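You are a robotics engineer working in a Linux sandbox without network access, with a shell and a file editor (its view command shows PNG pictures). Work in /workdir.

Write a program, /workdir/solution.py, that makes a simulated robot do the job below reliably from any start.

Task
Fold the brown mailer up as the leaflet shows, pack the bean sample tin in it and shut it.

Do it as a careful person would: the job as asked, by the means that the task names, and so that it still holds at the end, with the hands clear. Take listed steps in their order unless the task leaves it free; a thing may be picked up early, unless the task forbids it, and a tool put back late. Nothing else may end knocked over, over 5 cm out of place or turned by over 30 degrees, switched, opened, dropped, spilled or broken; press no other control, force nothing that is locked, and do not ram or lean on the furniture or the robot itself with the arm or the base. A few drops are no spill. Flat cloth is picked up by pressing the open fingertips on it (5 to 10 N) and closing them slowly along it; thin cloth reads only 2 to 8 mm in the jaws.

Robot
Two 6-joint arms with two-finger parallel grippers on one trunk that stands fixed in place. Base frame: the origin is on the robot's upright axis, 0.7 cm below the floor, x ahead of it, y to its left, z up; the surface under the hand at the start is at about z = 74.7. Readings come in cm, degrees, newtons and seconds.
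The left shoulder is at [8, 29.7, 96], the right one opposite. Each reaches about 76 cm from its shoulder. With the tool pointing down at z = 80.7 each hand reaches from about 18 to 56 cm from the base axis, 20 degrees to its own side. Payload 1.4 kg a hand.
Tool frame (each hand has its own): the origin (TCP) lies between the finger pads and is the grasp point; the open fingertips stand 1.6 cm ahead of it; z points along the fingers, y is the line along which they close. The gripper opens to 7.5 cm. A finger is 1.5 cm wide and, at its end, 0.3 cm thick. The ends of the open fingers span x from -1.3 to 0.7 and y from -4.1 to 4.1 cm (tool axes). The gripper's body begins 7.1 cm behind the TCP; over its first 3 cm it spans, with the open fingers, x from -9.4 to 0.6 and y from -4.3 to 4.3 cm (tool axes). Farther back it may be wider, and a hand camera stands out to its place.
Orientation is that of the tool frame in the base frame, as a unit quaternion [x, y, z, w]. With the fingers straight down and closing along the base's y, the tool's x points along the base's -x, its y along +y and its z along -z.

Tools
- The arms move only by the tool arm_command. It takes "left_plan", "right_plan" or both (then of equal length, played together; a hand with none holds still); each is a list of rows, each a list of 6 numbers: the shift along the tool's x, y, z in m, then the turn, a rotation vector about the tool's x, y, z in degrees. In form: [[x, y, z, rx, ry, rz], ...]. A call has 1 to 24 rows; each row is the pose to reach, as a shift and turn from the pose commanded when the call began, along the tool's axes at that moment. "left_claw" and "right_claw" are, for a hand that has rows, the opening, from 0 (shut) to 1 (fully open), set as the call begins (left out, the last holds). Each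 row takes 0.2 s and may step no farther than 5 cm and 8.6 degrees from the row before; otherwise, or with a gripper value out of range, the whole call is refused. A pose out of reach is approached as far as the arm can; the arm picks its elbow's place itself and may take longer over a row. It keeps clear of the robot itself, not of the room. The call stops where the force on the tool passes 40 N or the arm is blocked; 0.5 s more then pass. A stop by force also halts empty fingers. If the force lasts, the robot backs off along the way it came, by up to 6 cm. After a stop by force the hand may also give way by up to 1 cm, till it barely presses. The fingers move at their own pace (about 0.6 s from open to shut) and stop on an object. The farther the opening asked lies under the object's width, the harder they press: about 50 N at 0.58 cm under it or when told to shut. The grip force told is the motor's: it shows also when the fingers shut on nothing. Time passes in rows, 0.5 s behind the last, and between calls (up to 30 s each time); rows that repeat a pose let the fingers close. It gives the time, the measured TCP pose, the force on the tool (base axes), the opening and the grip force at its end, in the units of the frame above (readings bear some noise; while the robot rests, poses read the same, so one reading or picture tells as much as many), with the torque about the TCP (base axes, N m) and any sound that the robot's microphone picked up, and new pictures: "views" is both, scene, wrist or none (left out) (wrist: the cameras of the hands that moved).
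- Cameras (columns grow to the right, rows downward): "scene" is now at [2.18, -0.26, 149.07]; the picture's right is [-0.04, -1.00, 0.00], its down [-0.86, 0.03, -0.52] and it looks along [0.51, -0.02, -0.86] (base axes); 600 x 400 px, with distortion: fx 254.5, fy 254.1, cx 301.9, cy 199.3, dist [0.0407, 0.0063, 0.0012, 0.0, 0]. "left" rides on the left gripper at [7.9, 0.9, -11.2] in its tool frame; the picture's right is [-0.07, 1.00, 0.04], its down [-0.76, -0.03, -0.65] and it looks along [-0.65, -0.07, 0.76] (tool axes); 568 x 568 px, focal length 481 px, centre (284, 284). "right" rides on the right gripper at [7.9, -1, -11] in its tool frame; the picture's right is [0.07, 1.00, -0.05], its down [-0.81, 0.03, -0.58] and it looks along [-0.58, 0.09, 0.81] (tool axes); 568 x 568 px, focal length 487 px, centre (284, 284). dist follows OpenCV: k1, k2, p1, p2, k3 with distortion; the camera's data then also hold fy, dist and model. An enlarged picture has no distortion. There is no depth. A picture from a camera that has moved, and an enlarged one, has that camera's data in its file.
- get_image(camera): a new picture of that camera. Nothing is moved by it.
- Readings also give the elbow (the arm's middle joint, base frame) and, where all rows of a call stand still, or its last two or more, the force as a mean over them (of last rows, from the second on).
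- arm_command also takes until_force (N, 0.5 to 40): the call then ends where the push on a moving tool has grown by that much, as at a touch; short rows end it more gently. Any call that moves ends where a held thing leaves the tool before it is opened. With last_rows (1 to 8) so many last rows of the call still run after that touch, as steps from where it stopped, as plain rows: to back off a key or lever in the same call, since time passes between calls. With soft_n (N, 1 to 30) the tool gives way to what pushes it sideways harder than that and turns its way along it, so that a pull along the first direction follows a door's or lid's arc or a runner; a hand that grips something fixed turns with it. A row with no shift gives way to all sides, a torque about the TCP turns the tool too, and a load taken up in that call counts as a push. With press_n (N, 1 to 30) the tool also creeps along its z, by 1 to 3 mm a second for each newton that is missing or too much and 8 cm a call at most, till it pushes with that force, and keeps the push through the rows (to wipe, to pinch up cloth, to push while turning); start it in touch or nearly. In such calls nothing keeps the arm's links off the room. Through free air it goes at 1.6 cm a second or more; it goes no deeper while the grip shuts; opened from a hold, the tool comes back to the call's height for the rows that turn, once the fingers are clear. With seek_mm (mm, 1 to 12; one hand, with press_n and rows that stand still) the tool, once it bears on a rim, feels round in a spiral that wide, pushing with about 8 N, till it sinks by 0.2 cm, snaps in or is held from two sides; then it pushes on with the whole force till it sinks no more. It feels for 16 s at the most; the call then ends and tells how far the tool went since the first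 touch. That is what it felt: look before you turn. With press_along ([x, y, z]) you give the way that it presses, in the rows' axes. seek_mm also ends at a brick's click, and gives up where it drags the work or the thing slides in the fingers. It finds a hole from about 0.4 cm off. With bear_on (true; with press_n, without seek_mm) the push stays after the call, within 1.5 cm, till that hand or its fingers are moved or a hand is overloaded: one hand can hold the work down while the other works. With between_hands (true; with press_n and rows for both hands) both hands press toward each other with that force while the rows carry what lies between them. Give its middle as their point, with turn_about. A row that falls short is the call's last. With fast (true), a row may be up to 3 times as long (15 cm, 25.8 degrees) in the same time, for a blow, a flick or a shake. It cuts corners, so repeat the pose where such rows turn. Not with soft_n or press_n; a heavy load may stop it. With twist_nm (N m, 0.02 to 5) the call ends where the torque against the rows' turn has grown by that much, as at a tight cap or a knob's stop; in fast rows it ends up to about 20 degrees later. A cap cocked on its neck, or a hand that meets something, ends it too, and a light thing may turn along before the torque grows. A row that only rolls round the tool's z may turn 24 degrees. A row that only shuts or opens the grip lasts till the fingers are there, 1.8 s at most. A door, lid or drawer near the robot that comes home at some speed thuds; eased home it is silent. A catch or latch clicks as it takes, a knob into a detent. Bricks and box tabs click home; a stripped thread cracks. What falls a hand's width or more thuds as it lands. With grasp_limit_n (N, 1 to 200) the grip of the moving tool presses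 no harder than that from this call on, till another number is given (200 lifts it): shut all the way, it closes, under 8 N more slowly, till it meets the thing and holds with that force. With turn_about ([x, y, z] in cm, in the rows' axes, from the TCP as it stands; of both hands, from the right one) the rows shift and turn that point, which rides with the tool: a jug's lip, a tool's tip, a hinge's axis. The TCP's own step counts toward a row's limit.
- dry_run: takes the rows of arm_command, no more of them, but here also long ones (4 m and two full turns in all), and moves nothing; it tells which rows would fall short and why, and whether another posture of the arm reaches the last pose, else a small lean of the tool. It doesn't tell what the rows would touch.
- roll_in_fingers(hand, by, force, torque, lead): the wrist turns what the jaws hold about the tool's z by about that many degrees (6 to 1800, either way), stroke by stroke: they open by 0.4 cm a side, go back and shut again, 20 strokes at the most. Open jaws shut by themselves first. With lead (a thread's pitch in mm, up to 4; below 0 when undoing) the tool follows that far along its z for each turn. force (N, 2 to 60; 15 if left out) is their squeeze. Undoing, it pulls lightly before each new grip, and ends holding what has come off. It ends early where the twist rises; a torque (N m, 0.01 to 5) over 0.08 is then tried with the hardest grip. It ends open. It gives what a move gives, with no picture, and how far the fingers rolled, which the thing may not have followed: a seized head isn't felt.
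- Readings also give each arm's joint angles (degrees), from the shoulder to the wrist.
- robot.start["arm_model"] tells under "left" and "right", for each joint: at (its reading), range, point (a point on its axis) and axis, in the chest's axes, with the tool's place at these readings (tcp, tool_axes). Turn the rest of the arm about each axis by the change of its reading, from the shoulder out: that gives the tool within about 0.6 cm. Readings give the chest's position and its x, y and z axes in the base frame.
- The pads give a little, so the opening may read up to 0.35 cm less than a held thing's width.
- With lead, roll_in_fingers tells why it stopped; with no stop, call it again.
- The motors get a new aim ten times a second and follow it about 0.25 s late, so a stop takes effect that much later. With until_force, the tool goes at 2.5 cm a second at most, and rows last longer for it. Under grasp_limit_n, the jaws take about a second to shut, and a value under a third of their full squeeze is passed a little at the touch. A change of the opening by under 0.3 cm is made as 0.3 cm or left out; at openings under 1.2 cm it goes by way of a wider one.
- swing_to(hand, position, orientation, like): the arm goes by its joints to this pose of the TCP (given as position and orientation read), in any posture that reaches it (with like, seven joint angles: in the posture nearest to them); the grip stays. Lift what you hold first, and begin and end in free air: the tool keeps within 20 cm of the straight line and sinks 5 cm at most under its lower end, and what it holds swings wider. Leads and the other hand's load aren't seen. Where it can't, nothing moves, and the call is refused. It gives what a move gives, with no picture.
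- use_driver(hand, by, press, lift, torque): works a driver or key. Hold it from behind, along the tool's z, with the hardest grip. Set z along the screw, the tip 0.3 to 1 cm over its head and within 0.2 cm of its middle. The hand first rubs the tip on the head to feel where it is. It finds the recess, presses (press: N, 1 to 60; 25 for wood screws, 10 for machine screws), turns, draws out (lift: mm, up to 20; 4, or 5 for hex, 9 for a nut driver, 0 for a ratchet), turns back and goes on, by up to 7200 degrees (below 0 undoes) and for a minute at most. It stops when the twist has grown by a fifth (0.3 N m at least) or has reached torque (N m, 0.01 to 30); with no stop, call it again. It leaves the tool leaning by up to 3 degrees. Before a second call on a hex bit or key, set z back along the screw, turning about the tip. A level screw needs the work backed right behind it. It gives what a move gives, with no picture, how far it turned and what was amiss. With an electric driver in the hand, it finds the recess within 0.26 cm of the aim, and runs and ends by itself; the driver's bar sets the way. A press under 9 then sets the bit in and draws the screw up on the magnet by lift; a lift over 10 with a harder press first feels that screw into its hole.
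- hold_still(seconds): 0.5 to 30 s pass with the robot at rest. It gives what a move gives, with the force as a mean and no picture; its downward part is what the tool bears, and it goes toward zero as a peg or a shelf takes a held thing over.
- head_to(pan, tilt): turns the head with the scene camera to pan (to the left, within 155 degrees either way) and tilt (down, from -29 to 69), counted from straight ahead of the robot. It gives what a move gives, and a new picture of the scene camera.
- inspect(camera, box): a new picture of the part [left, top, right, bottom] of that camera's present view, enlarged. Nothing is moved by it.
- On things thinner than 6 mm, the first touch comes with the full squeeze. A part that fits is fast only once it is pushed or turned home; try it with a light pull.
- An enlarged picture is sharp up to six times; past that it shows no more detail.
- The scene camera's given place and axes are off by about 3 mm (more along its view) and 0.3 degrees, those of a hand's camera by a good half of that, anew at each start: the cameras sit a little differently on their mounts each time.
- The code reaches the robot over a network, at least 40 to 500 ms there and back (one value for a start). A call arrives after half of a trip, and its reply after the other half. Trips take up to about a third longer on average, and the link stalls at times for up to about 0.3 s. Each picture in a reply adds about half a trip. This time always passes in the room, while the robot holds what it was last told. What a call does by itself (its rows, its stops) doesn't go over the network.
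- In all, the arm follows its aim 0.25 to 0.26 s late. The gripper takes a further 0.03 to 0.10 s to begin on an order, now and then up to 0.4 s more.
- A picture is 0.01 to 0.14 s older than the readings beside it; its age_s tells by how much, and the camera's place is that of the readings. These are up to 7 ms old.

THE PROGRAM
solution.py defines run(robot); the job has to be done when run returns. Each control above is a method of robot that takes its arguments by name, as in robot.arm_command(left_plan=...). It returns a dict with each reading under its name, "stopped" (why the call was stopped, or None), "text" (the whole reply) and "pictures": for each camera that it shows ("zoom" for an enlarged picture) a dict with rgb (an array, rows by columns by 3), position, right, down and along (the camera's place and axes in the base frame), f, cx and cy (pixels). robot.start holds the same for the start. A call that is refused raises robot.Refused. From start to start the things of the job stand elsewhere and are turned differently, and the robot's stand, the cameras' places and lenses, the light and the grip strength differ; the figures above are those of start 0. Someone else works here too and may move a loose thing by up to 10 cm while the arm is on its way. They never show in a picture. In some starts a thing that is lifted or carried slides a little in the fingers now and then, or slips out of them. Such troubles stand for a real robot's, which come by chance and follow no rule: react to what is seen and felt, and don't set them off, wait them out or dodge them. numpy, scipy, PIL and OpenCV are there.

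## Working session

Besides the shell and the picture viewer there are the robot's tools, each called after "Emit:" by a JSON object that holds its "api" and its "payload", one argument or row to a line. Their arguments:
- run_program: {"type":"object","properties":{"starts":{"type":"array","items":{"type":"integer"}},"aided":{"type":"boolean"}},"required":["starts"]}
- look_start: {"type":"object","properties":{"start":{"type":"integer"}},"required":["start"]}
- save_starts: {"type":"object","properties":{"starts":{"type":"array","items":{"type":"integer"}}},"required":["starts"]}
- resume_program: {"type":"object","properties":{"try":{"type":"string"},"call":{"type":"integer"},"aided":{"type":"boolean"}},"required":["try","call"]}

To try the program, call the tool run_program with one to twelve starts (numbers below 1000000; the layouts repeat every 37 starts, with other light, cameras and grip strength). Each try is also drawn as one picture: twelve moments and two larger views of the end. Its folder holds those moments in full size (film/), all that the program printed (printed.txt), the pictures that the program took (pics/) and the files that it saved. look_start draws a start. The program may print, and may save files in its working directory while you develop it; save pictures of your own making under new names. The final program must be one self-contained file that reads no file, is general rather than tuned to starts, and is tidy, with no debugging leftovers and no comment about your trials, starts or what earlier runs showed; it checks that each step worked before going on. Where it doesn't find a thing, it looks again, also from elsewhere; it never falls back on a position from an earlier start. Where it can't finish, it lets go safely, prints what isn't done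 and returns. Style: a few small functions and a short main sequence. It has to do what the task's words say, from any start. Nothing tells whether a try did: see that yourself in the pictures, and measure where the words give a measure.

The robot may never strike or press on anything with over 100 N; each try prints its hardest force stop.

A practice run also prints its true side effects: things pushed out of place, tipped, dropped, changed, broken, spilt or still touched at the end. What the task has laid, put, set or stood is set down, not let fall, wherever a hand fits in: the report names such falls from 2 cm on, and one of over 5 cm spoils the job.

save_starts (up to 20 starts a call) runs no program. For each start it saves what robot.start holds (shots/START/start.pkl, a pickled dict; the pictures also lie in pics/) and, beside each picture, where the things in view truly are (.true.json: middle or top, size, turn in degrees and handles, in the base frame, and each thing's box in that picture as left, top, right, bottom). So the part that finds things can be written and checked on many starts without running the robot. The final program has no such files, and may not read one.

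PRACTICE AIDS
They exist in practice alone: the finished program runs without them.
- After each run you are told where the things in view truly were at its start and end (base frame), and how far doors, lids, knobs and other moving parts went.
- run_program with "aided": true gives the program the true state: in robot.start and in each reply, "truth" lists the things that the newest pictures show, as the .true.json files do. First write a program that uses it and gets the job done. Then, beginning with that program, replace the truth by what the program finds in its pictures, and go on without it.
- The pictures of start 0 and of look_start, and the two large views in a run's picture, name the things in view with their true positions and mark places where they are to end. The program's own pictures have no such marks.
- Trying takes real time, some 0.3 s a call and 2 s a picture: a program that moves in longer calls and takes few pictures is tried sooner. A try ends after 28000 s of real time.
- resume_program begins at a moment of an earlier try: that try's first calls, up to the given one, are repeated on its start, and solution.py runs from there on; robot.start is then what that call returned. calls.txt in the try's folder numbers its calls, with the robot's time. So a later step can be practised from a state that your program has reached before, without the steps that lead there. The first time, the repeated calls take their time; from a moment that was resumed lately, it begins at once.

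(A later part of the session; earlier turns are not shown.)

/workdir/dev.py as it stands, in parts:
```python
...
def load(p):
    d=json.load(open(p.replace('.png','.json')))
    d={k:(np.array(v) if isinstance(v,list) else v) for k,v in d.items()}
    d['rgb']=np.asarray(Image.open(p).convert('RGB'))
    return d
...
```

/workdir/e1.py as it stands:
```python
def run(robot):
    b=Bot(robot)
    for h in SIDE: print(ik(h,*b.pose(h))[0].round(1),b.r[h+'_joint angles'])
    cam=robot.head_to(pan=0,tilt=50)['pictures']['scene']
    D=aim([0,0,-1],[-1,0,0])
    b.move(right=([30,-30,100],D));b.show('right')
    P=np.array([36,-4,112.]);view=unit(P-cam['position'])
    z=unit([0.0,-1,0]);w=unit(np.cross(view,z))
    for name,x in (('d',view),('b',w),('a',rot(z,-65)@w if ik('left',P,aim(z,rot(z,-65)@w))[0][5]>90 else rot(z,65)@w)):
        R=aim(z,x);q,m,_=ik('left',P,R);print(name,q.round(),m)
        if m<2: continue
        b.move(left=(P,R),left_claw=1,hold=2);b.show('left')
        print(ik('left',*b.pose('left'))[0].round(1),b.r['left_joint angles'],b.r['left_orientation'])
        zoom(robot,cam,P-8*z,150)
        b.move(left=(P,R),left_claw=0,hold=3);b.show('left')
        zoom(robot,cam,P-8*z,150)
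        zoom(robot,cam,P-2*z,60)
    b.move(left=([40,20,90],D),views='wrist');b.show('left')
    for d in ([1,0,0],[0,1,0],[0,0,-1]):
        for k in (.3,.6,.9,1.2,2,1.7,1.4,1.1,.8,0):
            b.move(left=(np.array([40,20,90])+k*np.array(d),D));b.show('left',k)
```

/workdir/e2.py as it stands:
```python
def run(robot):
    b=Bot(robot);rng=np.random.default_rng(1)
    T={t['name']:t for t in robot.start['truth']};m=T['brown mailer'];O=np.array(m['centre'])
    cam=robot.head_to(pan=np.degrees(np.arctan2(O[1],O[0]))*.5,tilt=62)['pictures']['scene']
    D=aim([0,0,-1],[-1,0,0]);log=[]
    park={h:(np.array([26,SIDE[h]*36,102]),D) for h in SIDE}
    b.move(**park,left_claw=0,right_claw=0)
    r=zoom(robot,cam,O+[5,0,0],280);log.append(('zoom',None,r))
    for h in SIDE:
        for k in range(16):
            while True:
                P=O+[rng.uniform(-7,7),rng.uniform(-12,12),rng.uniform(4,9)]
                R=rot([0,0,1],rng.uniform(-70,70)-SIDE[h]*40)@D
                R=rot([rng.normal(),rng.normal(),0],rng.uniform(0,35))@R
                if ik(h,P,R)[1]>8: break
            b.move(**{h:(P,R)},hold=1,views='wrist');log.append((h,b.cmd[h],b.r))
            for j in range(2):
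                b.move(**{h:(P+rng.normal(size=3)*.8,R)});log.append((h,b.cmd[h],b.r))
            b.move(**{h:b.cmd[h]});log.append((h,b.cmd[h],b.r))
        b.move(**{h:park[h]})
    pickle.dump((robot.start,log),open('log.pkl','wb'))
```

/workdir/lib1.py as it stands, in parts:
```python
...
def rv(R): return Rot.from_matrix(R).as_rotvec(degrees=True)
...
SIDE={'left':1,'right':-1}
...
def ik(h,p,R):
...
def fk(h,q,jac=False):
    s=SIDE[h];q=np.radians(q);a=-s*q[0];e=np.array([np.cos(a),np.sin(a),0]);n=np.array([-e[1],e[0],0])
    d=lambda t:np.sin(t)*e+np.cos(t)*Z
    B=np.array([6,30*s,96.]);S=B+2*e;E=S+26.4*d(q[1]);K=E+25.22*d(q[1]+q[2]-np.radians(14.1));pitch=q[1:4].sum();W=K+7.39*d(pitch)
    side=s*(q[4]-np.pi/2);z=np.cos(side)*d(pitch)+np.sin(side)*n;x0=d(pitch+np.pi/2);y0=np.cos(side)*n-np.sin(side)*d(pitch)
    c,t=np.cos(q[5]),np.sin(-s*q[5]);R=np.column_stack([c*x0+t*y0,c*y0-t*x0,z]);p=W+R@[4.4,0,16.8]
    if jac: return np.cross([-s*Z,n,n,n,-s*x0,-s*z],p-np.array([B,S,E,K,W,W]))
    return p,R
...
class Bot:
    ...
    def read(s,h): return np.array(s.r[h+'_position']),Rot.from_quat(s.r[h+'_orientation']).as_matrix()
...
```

View /tmp/m.png

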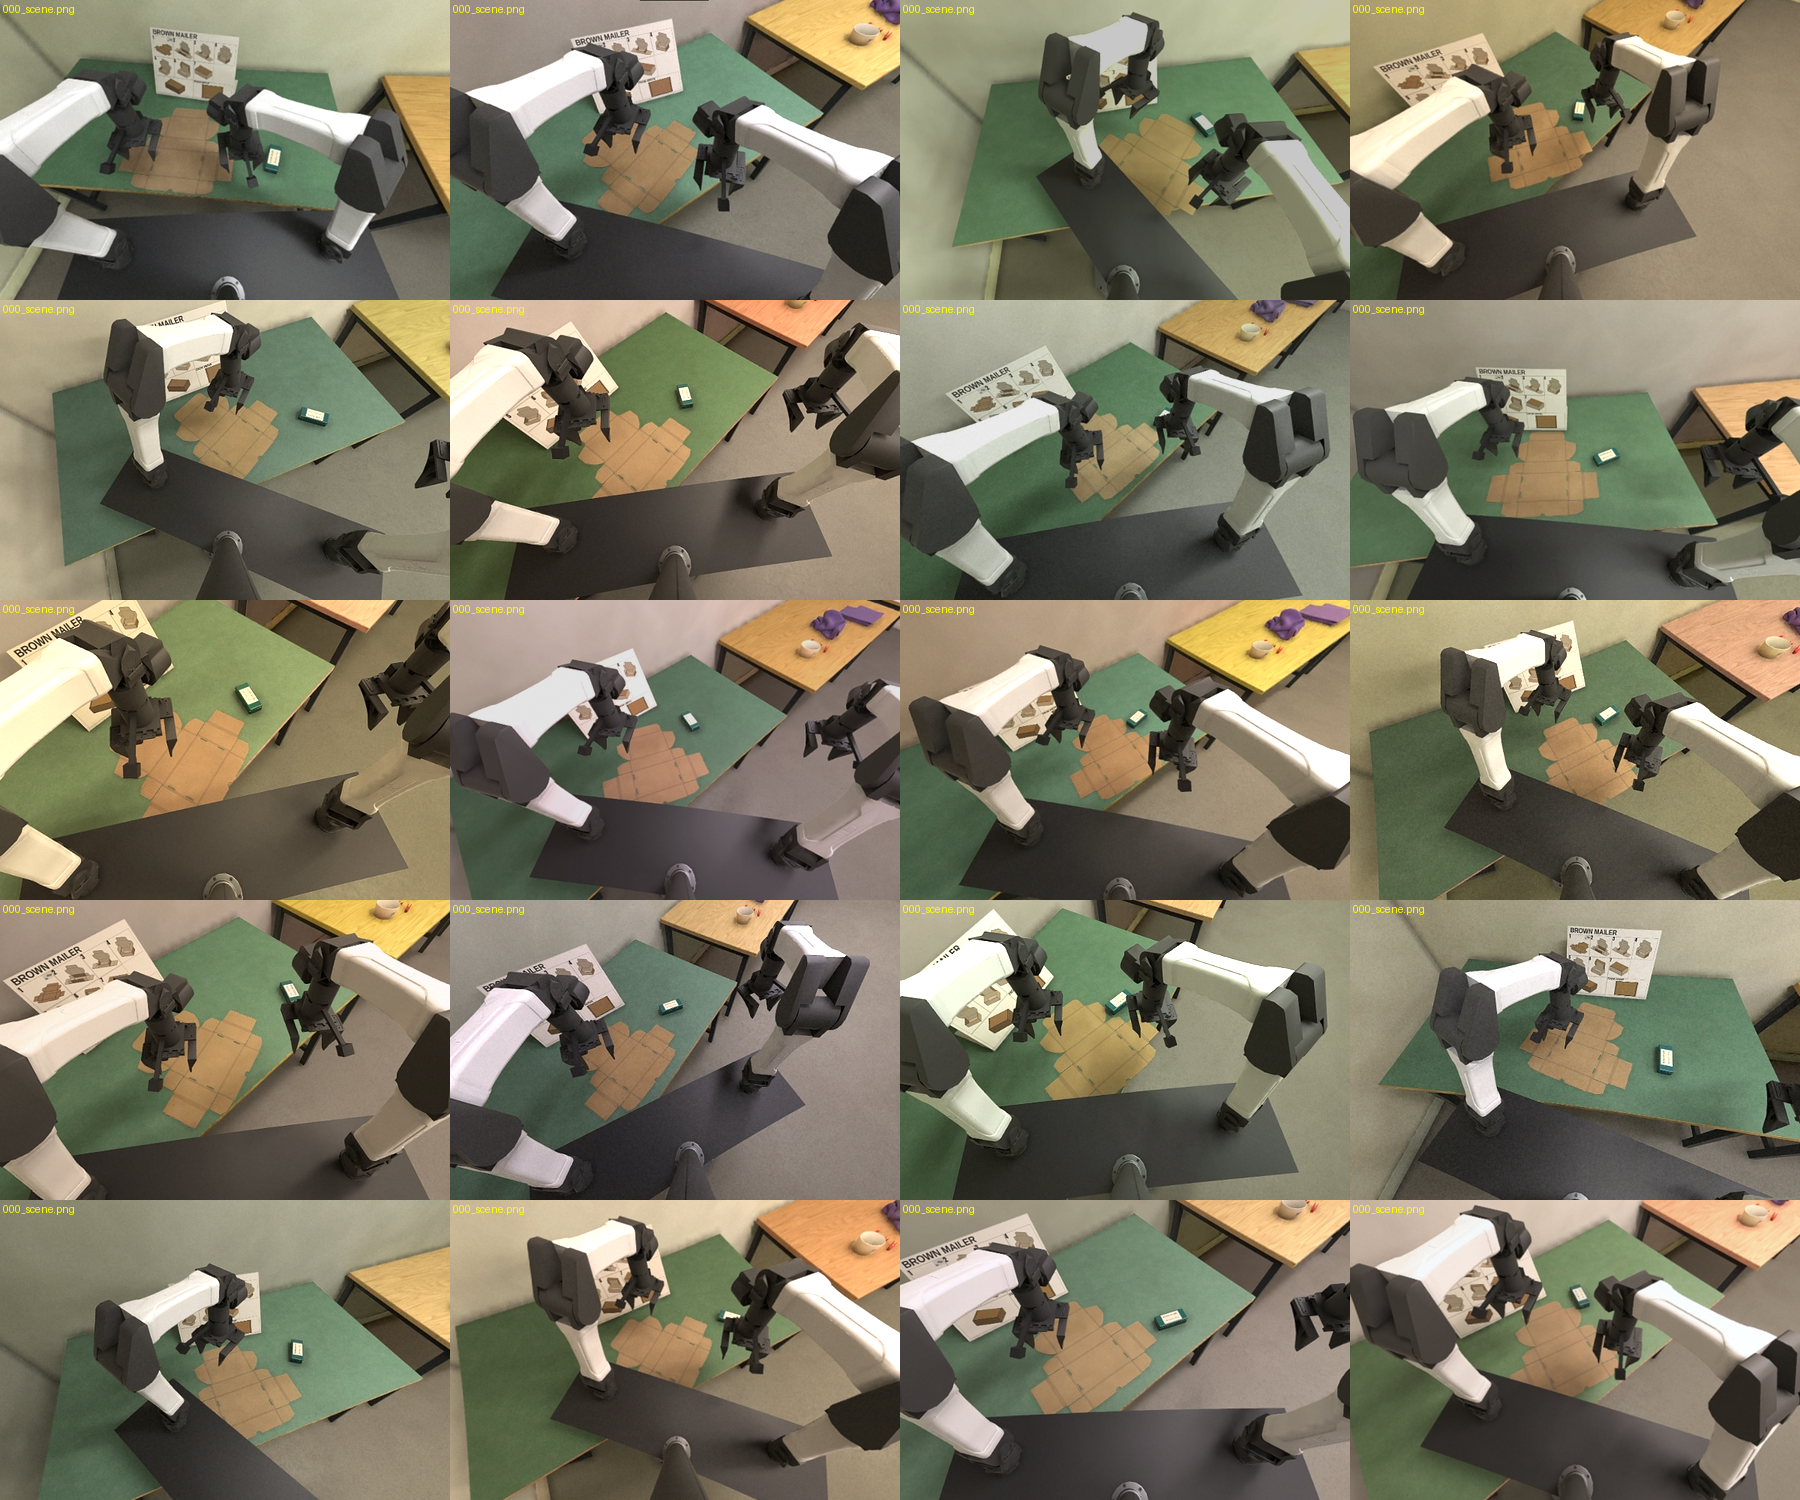

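```bash
cd /workdir && cat > /tmp/a.py <<'E'
exec(open('lib1.py').read())
def jac(h,q):
    p,R=fk(h,q);J=[]
    for i in range(6):
        d=np.zeros(6);d[i]=.01;P,Q=fk(h,q+d);J.append(np.r_[(P-p)/100/np.radians(.01),rv(Q@R.T)/.01])
    return np.array(J)
for f in ('runs/005_start3/log.pkl','runs/005_start18/log.pkl'):
  st,log=pickle.load(open(f,'rb'))
  for hh in SIDE:
    A=[];B=[];D=[]
    for h,c,r in log:
        if h!=hh: continue
        p,R=np.array(r[h+'_position']),Rot.from_quat(r[h+'_orientation']).as_matrix()
        q=ik(h,p,R)[0];qc=ik(h,*c)[0]
        A.append(qc-q);B.append(jac(h,q)@np.r_[r[h+'_ft_force'],r[h+'_torque']]);D.append(q-np.array(r[h+'_joint angles'])[[0,1,3,4,5,6]])
    A=np.array(A);B=np.array(B)
    k=(A*B).sum(0)/(A*A).sum(0)
    print(hh,'k',np.degrees(k),'res deg',(B/k-A).std(0),(B/k-A).mean(0),'qdiff',np.mean(D,0),np.std(D,0))
print(r['text']);print({k:v for k,v in r.items() if k not in('text','pictures','truth')})
E
python3 /tmp/a.py
```

```text
left k [-56.62  13.93 -85.52  48.83  -3.96  -3.24] res deg [0.46 3.23 0.57 1.19 2.7  2.9 ] [ 0.01  0.16  0.24 -0.19 -0.53  0.34] qdiff [ 0.   -0.11  0.18 -0.05  0.    0.01] [0.06 0.11 0.18 0.12 0.05 0.09]
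right k [-24.29  18.1  -93.96  24.6   -2.92  -3.6 ] res deg [0.79 1.87 0.43 2.56 2.65 2.25] [-0.1   1.2  -0.03  0.98 -0.01  0.28] qdiff [ 0.01 -0.19  0.26 -0.06  0.02  0.01] [0.08 0.1  0.14 0.1  0.05 0.08]
left k [-27.16   9.95 -91.98  37.09  -6.35  -5.5 ] res deg [0.86 3.45 0.53 1.61 1.77 1.62] [-0.08  0.94  0.05 -0.01  0.41 -0.19] qdiff [ 0.01 -0.16  0.19 -0.01 -0.01 -0.  ] [0.08 0.09 0.12 0.08 0.05 0.11]
right k [-31.09  13.07 -91.29  42.6   -4.85   0.92] res deg [ 0.8   3.25  0.58  1.56  2.55 10.52] [ 0.15  0.7   0.12 -0.08 -0.41  2.25] qdiff [ 0.   -0.18  0.29 -0.1   0.    0.  ] [0.05 0.1  0.18 0.11 0.06 0.07]
t: 197.5
left_position: [26.29, 35.79, 101.23]
left_orientation: [0.011, 1.0, -0.005, -0.007]
left_ft_force: [-0.2, 0.2, -3.7]
left_mean force: [-0.42, -0.82, -3.57]
left_torque: [-0.03, -0.11, -0.03]
left_finger_gap: 0.0
left_finger_force: 46.1
left_joint angles: [-13.2, -2.9, 0.0, 100.4, 83.5, 89.6, -14.5]
left_elbow: [6.61, 30.09, 122.4]
right_position: [41.07, 3.59, 81.51]
right_orientation: [-0.535, 0.843, 0.004, 0.058]
right_ft_force: [-6.0, -6.7, -0.7]
right_mean force: [-6.28, -7.6, 0.27]
right_torque: [0.07, 0.02, 0.05]
right_finger_gap: 0.0
right_finger_force: 41.9
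right_joint angles: [45.8, 60.1, 0.0, 51.3, 62.0, 91.1, -19.1]
right_elbow: [23.3, -12.1, 109.19]
right joints allow a turn about the tool's z of: [140.0, -100.0]
chest position: [-0.0, -0.0, 96.0]
chest axes: [[1.0, 0.0, 0.0], [0.0, 1.0, 0.0], [0.0, 0.0, 1.0]]
head pan, tilt: [7.8, 61.9]
{'stopped': None, 't': 197.5, 'left_position': [26.29, 35.79, 101.23], 'left_orientation': [0.011, 1.0, -0.005, -0.007], 'left_ft_force': [-0.2, 0.2, -3.7], 'left_mean force': [-0.42, -0.82, -3.57], 'left_torque': [-0.03, -0.11, -0.03], 'left_finger_gap': 0.0, 'left_finger_force': 46.1, 'left_joint angles': [-13.2, -2.9, 0.0, 100.4, 83.5, 89.6, -14.5], 'left_elbow': [6.61, 30.09, 122.4], 'right_position': [41.07, 3.59, 81.51], 'right_orientation': [-0.535, 0.843, 0.004, 0.058], 'right_ft_force': [-6.0, -6.7, -0.7], 'right_mean force': [-6.28, -7.6, 0.27], 'right_torque': [0.07, 0.02, 0.05], 'right_finger_gap': 0.0, 'right_finger_force': 41.9, 'right_joint angles': [45.8, 60.1, 0.0, 51.3, 62.0, 91.1, -19.1], 'right_elbow': [23.3, -12.1, 109.19], "right joints allow a turn about the tool's z of": [140.0, -100.0], 'chest position': [-0.0, -0.0, 96.0], 'chest axes': [[1.0, 0.0, 0.0], [0.0, 1.0, 0.0], [0.0, 0.0, 1.0]], 'head pan, tilt': [7.8, 61.9]}
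```

```bash
cd /workdir && mkdir -p old && mv e1.py e2.py e3.py e4.py lib0.py old/
cat > m1_geom.py <<'E'
"""Fold the brown mailer as its leaflet shows, pack the bean sample tin and shut it.

Lengths are in cm, angles in degrees, forces in N. A hand's position is that of its fingertips.
The mailer's own axes: U to its right, V towards its lid, Z up, from the table under its middle.
"""
from collections import namedtuple
from itertools import product

import cv2
import numpy as np
from scipy.ndimage import map_coordinates
from scipy.optimize import least_squares
from scipy.spatial.transform import Rotation

U, V, Z = np.eye(3)
NIL = np.zeros(3)
Pose = namedtuple('Pose', 'p R force', defaults=[NIL])


class Failed(Exception):
    """A step could not be done."""


# ---------------------------------------------------------------- geometry

def sin(a):
    return np.sin(np.radians(a))


def cos(a):
    return np.cos(np.radians(a))


def atan(y, x):
    return np.degrees(np.arctan2(y, x))


def norm(v):
    return np.linalg.norm(v, axis=-1)


def unit(v):
    return np.asarray(v, float) / norm(v)[..., None]


def turn(vector):
    return cv2.Rodrigues(np.radians(np.asarray(vector, float)))[0]


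def turn_of(R):
    return Rotation.from_matrix(R).as_rotvec(degrees=True)


def axes(z, x):
    """The orientation with this z axis whose x axis is nearest to x."""
    z = unit(z)
    y = unit(np.cross(z, x))
    return np.column_stack([np.cross(y, z), y, z])


def between(a, b, count):
    """So many even steps from pose a to pose b, without a itself."""
    swing = turn_of(a.R.T @ b.R)
    return [Pose(a.p + k * (b.p - a.p), a.R @ turn(k * swing), a.force + k * (b.force - a.force))
            for k in np.arange(1, count + 1) / count]


def step_count(a, b, shift, angle):
    return int(max(norm(b.p - a.p) / shift, norm(turn_of(a.R.T @ b.R)) / angle)) + 1


# ---------------------------------------------------------------- the arms

UPPER_ARM, FOREARM, WRIST, ELBOW_BEND = 26.4, 25.22, 7.39, 14.1
TOOL = np.array([4.4, 0, 18.4])
TCP_TO_TIP = 1.6
JOINT_LOW = np.array([-148, -88, 2, -88, 2, -118])
JOINT_HIGH = np.array([173, 118, 175, 88, 178, 118])


def shoulder(side):
    return np.array([6, 30 * side, 96.])


def inverse(side, p, R):
    """Joint angles for a pose, and how far they are from the nearest limit."""
    d = p - R @ TOOL - shoulder(side)
    heading = atan(d[1], d[0])
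    out, across, _ = turn(heading * Z).T
    pitch = atan(R[:, 2] @ out, R[2, 2]) % 360
    yaw = np.degrees(np.arcsin(np.clip(R[:, 2] @ across, -1, 1)))
    r, h = d @ out - 2 - WRIST * sin(pitch), d[2] - WRIST * cos(pitch)
    fold = (r * r + h * h - UPPER_ARM ** 2 - FOREARM ** 2) / (2 * UPPER_ARM * FOREARM)
    elbow = np.degrees(np.arccos(np.clip(fold, -1, 1)))
    lift = atan(r, h) - atan(FOREARM * sin(elbow), UPPER_ARM + FOREARM * cos(elbow))
    x = cos(pitch) * out - sin(pitch) * Z
    q = np.array([-side * heading, lift, elbow + ELBOW_BEND, pitch - lift - elbow - ELBOW_BEND,
                  90 + side * yaw, side * atan(x @ R[:, 1], x @ R[:, 0])])
    return q, min(*(q - JOINT_LOW), *(JOINT_HIGH - q), 5 * (UPPER_ARM + FOREARM - np.hypot(r, h)))


def forward(side, q):
    """Position and orientation at these joint angles, with the joints' places and axes."""
    out, across, _ = turn(-side * q[0] * Z).T
    pitch = q[1:4].sum()
    slopes = np.array([90, q[1], q[1] + q[2] - ELBOW_BEND, pitch, pitch + 90])[:, None]
    links = sin(slopes) * out + cos(slopes) * Z
    places = shoulder(side) + np.cumsum([NIL, *links[:4] * [[2], [UPPER_ARM], [FOREARM], [WRIST]], NIL], 0)
    R = np.column_stack([links[4], across, links[3]]) @ turn(side * (90 - q[4]) * U) @ turn(-side * q[5] * Z)
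    return (places[-1] + R @ TOOL, R, places,
            np.array([-side * Z, across, across, across, -side * links[4], -side * R[:, 2]]))

E
cat > m2_motion.py <<'E'

STIFFNESS = np.radians([80, 80, 80, 10, 10, 10]) * 100
FRICTION = np.array([.35, 1.65, 1.1, 1.45, 1.05, 1.05])
PLAY = np.array([.2, 0, 0, .33, .3, .45])
SAG = np.array([0, .25, .2, 0, 0, 0])
MID_JOINTS = np.array([25, 35, 75, 65, 90, 0])


class Arm:
    """One soft arm: where it truly is, and what to command so that it gets to a pose."""

    def __init__(self, name, side, reading):
        self.name, self.side = name, side
        self.errors = np.zeros(21)
        self.friction = FRICTION.copy()
        self.take(reading)
        self.command = self.read
        self.goal = self.pose()

    def take(self, reading):
        R = Rotation.from_quat(reading[self.name + '_orientation']).as_matrix()
        self.read = Pose(reading[self.name + '_position'] + TCP_TO_TIP * R[:, 2], R)
        self.gap = reading[self.name + '_finger_gap']
        self.q = inverse(self.side, *self.read[:2])[0]

    def dead_band(self, q):
        return self.friction * [1, np.clip(.6 + .65 * sin(q[1]), .5, 1.3), 1, 1, 1, 1]

    def lag(self):
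        return inverse(self.side, *self.command[:2])[0] - self.q + SAG

    def link_angles(self):
        return self.q - PLAY * np.clip(self.lag() / FRICTION, -1, 1)

    def corrected(self, q, errors):
        """The true pose at these angles; errors are joint zeros, joint gains and the shoulder's shift."""
        p, R = forward(self.side, q + errors[:6] + errors[6:12] * (q - MID_JOINTS) / 50)[:2]
        return Pose(p + errors[12:15], R)

    def pose(self):
        return self.corrected(self.link_angles(), self.errors)

    def angles_for(self, pose):
        q, margin = inverse(self.side, pose.p - self.errors[12:15], pose.R)
        return q - self.errors[:6] - self.errors[6:12] * (q - MID_JOINTS) / 50, margin

    def commands(self, path):
        """Poses to command along a path: each joint leads by its friction and by the force wanted."""
        last, way, found = self.link_angles(), np.zeros(6), []
        for pose in path:
            q = self.angles_for(pose)[0]
            p, _, places, spins = forward(self.side, q)
            way, last = np.clip((q - last) / .08, -1, 1), q
            push = np.cross(spins, p - places) @ pose.force / STIFFNESS
            lead = way * self.dead_band(q) + push
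            found.append(Pose(*forward(self.side, q + lead + PLAY * np.clip(lead / FRICTION, -1, 1) - SAG)[:2]))
        return found

    def rows(self, commands):
        p, R, _ = self.command
        return [[*((R.T @ (c.p - TCP_TO_TIP * c.R[:, 2] - p) + TCP_TO_TIP * Z) / 100).tolist(),
                 *turn_of(R.T @ c.R).tolist()] for c in commands]


class Rig:
    """The robot with both arms."""

    def __init__(self, robot):
        self.robot = robot
        self.arms = self.left, self.right = Arm('left', 1, robot.start), Arm('right', -1, robot.start)
        self.reply = robot.start

    def take(self, reply):
        self.reply = reply
        for arm in self.arms:
            arm.take(reply)
        return reply

    def move(self, ways, step=2.5, gap=None, **options):
        """Lead each arm of ways through its poses, in step with the other. False if they were stopped."""
        paths = {arm: [arm.pose()._replace(force=arm.goal.force)] for arm in ways}
        for k in range(max(map(len, ways.values()))):
            goals = {arm: way[min(k, len(way) - 1)] for arm, way in ways.items()}
            count = max(step_count(paths[arm][-1], goals[arm], step, 2 + 1.5 * step) for arm in ways)
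            for arm in ways:
                paths[arm] += between(paths[arm][-1], goals[arm], count)
                arm.goal = goals[arm]
        commands = {arm: [arm.command] for arm in ways}
        for poses in zip(*(arm.commands(paths[arm][1:]) for arm in ways)):
            count = max(step_count(commands[arm][-1], pose, 4.6, 8.4) for arm, pose in zip(ways, poses))
            for arm, pose in zip(ways, poses):
                commands[arm] += between(commands[arm][-1], pose, count)
        if gap is not None:
            options.update({arm.name + '_claw': min(1., gap / 7.5) for arm in ways})
        total = max(map(len, commands.values()))
        return all(self.send({arm: commands[arm][k:k + 24] for arm in ways}, options) for k in range(1, total, 24))

    def send(self, commands, options):
        plans = {arm.name + '_plan': arm.rows(poses) for arm, poses in commands.items()}
        reply = self.take(self.robot.arm_command(**plans, **options))
        done = not reply['stopped'] and 'out of reach' not in reply['text']
        for arm, poses in commands.items():
            arm.command = poses[-1] if done else arm.read
        return done

    def swing(self, arm, pose):
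        """Go to a pose in free air by the joints; after it the commanded pose is known for sure."""
        self.take(self.robot.swing_to(hand=arm.name, position=(pose.p - TCP_TO_TIP * pose.R[:, 2]).tolist(),
                                      orientation=Rotation.from_matrix(pose.R).as_quat().tolist()))
        arm.command, arm.goal = pose, arm.pose()

E
cat > xd.py <<'E'

# ---- dev helpers
import pickle, time, os
np.set_printoptions(precision=2, suppress=True, linewidth=200)
_take = Rig.take
def take(self, reply):
    for l in reply['text'].split('\n'):
        if not l.startswith(('t:', 'left_', 'right_', 'chest', 'head')) and 'joints allow' not in l and 'pics/' not in l: print('  >>', l[:230])
    return _take(self, reply)
Rig.take = take
E
cat > mk <<'E'
#!/bin/sh
cd /workdir; cat m[1-9]_*.py xd.py "$@" > solution.py
E
chmod +x mk
cat > x1.py <<'E'
def proj(c,P):
    P=np.asarray(P,float)-c['position'];z=P@c['along'];return np.array([c['f']*(P@c['right'])/z+c['cx'],c['f']*(P@c['down'])/z+c['cy']])
def run(robot):
    g=Rig(robot);out={}
    ways={}
    for a in g.arms:
        up=inverse(a.side,a.read.p*[1,1,0]+108*Z,a.read.R)[0];end=np.array([-75,-25,100,70,90,0.])
        ways[a]=[Pose(*forward(a.side,q)[:2]) for q in np.r_[np.linspace(a.q,np.r_[a.q[0],end[1:]],4)[1:],np.linspace(np.r_[a.q[0],end[1:]],end,6)[1:]]]
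    g.move(ways,step=4,gap=0)
    print(g.left.pose().p,g.left.goal.p,g.right.pose().p)
    r=g.take(robot.head_to(pan=12,tilt=56));out['wide']=c=r['pictures']['scene'];out['truth']=r['truth']
    m=[t for t in r['truth'] if t['name']=='brown mailer'][0]
    x,y=proj(c,m['centre']+turn(m['yaw']*Z)@[0,6,0])
    out['zoom']=robot.inspect(camera='scene',box=[int(x-120),int(y-80),int(x+120),int(y+80)])['pictures']['zoom']
    m=[t for t in r['truth'] if t['name']=='bean sample tin'][0];x,y=proj(c,m['centre'])
    out['tin']=robot.inspect(camera='scene',box=[int(x-51),int(y-34),int(x+51),int(y+34)])['pictures']['zoom']
    pickle.dump(out,open('survey.pkl','wb'))
E
./mk x1.py; python3 - <<'E'
exec(open('/workdir/solution.py').read())
rng=np.random.default_rng(0)
for s in (1,-1):
    q=MID_JOINTS+rng.normal(size=6)*15;p,R,pl,ax=forward(s,q);print(inverse(s,p,R)[0]-q)
    J=np.cross(ax,p-pl);print(np.abs(np.array([(forward(s,q+.01*e)[0]-p)/np.radians(.01) for e in np.eye(6)])-J).max())
print(forward(1,np.array([9.7,4.6,99.8,74.8,91,9.3]))[:2]);print(forward(1,np.array([-75,-25,100,70,90,0.]))[:3])
E
```

```text
[ 0. -0.  0. -0.  0.  0.]
0.0027105965693756673
[-0.  0.  0. -0.  0.  0.]
0.0033487419820943387
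(array([30.93, 25.34, 96.33]), array([[-1.  ,  0.01,  0.02],
       [ 0.01,  1.  ,  0.01],
       [-0.02,  0.01, -1.  ]]))
(array([ 12.23,  53.25, 108.54]), array([[-0.21, -0.97,  0.15],
       [-0.79,  0.26,  0.55],
       [-0.57,  0.  , -0.82]]), array([[  6.  ,  30.  ,  96.  ],
       [  6.52,  31.93,  96.  ],
       [  3.63,  21.15, 119.93],
       [  9.33,  42.44, 132.19],
       [ 10.43,  46.53, 126.14],
       [ 10.43,  46.53, 126.14]]))
```

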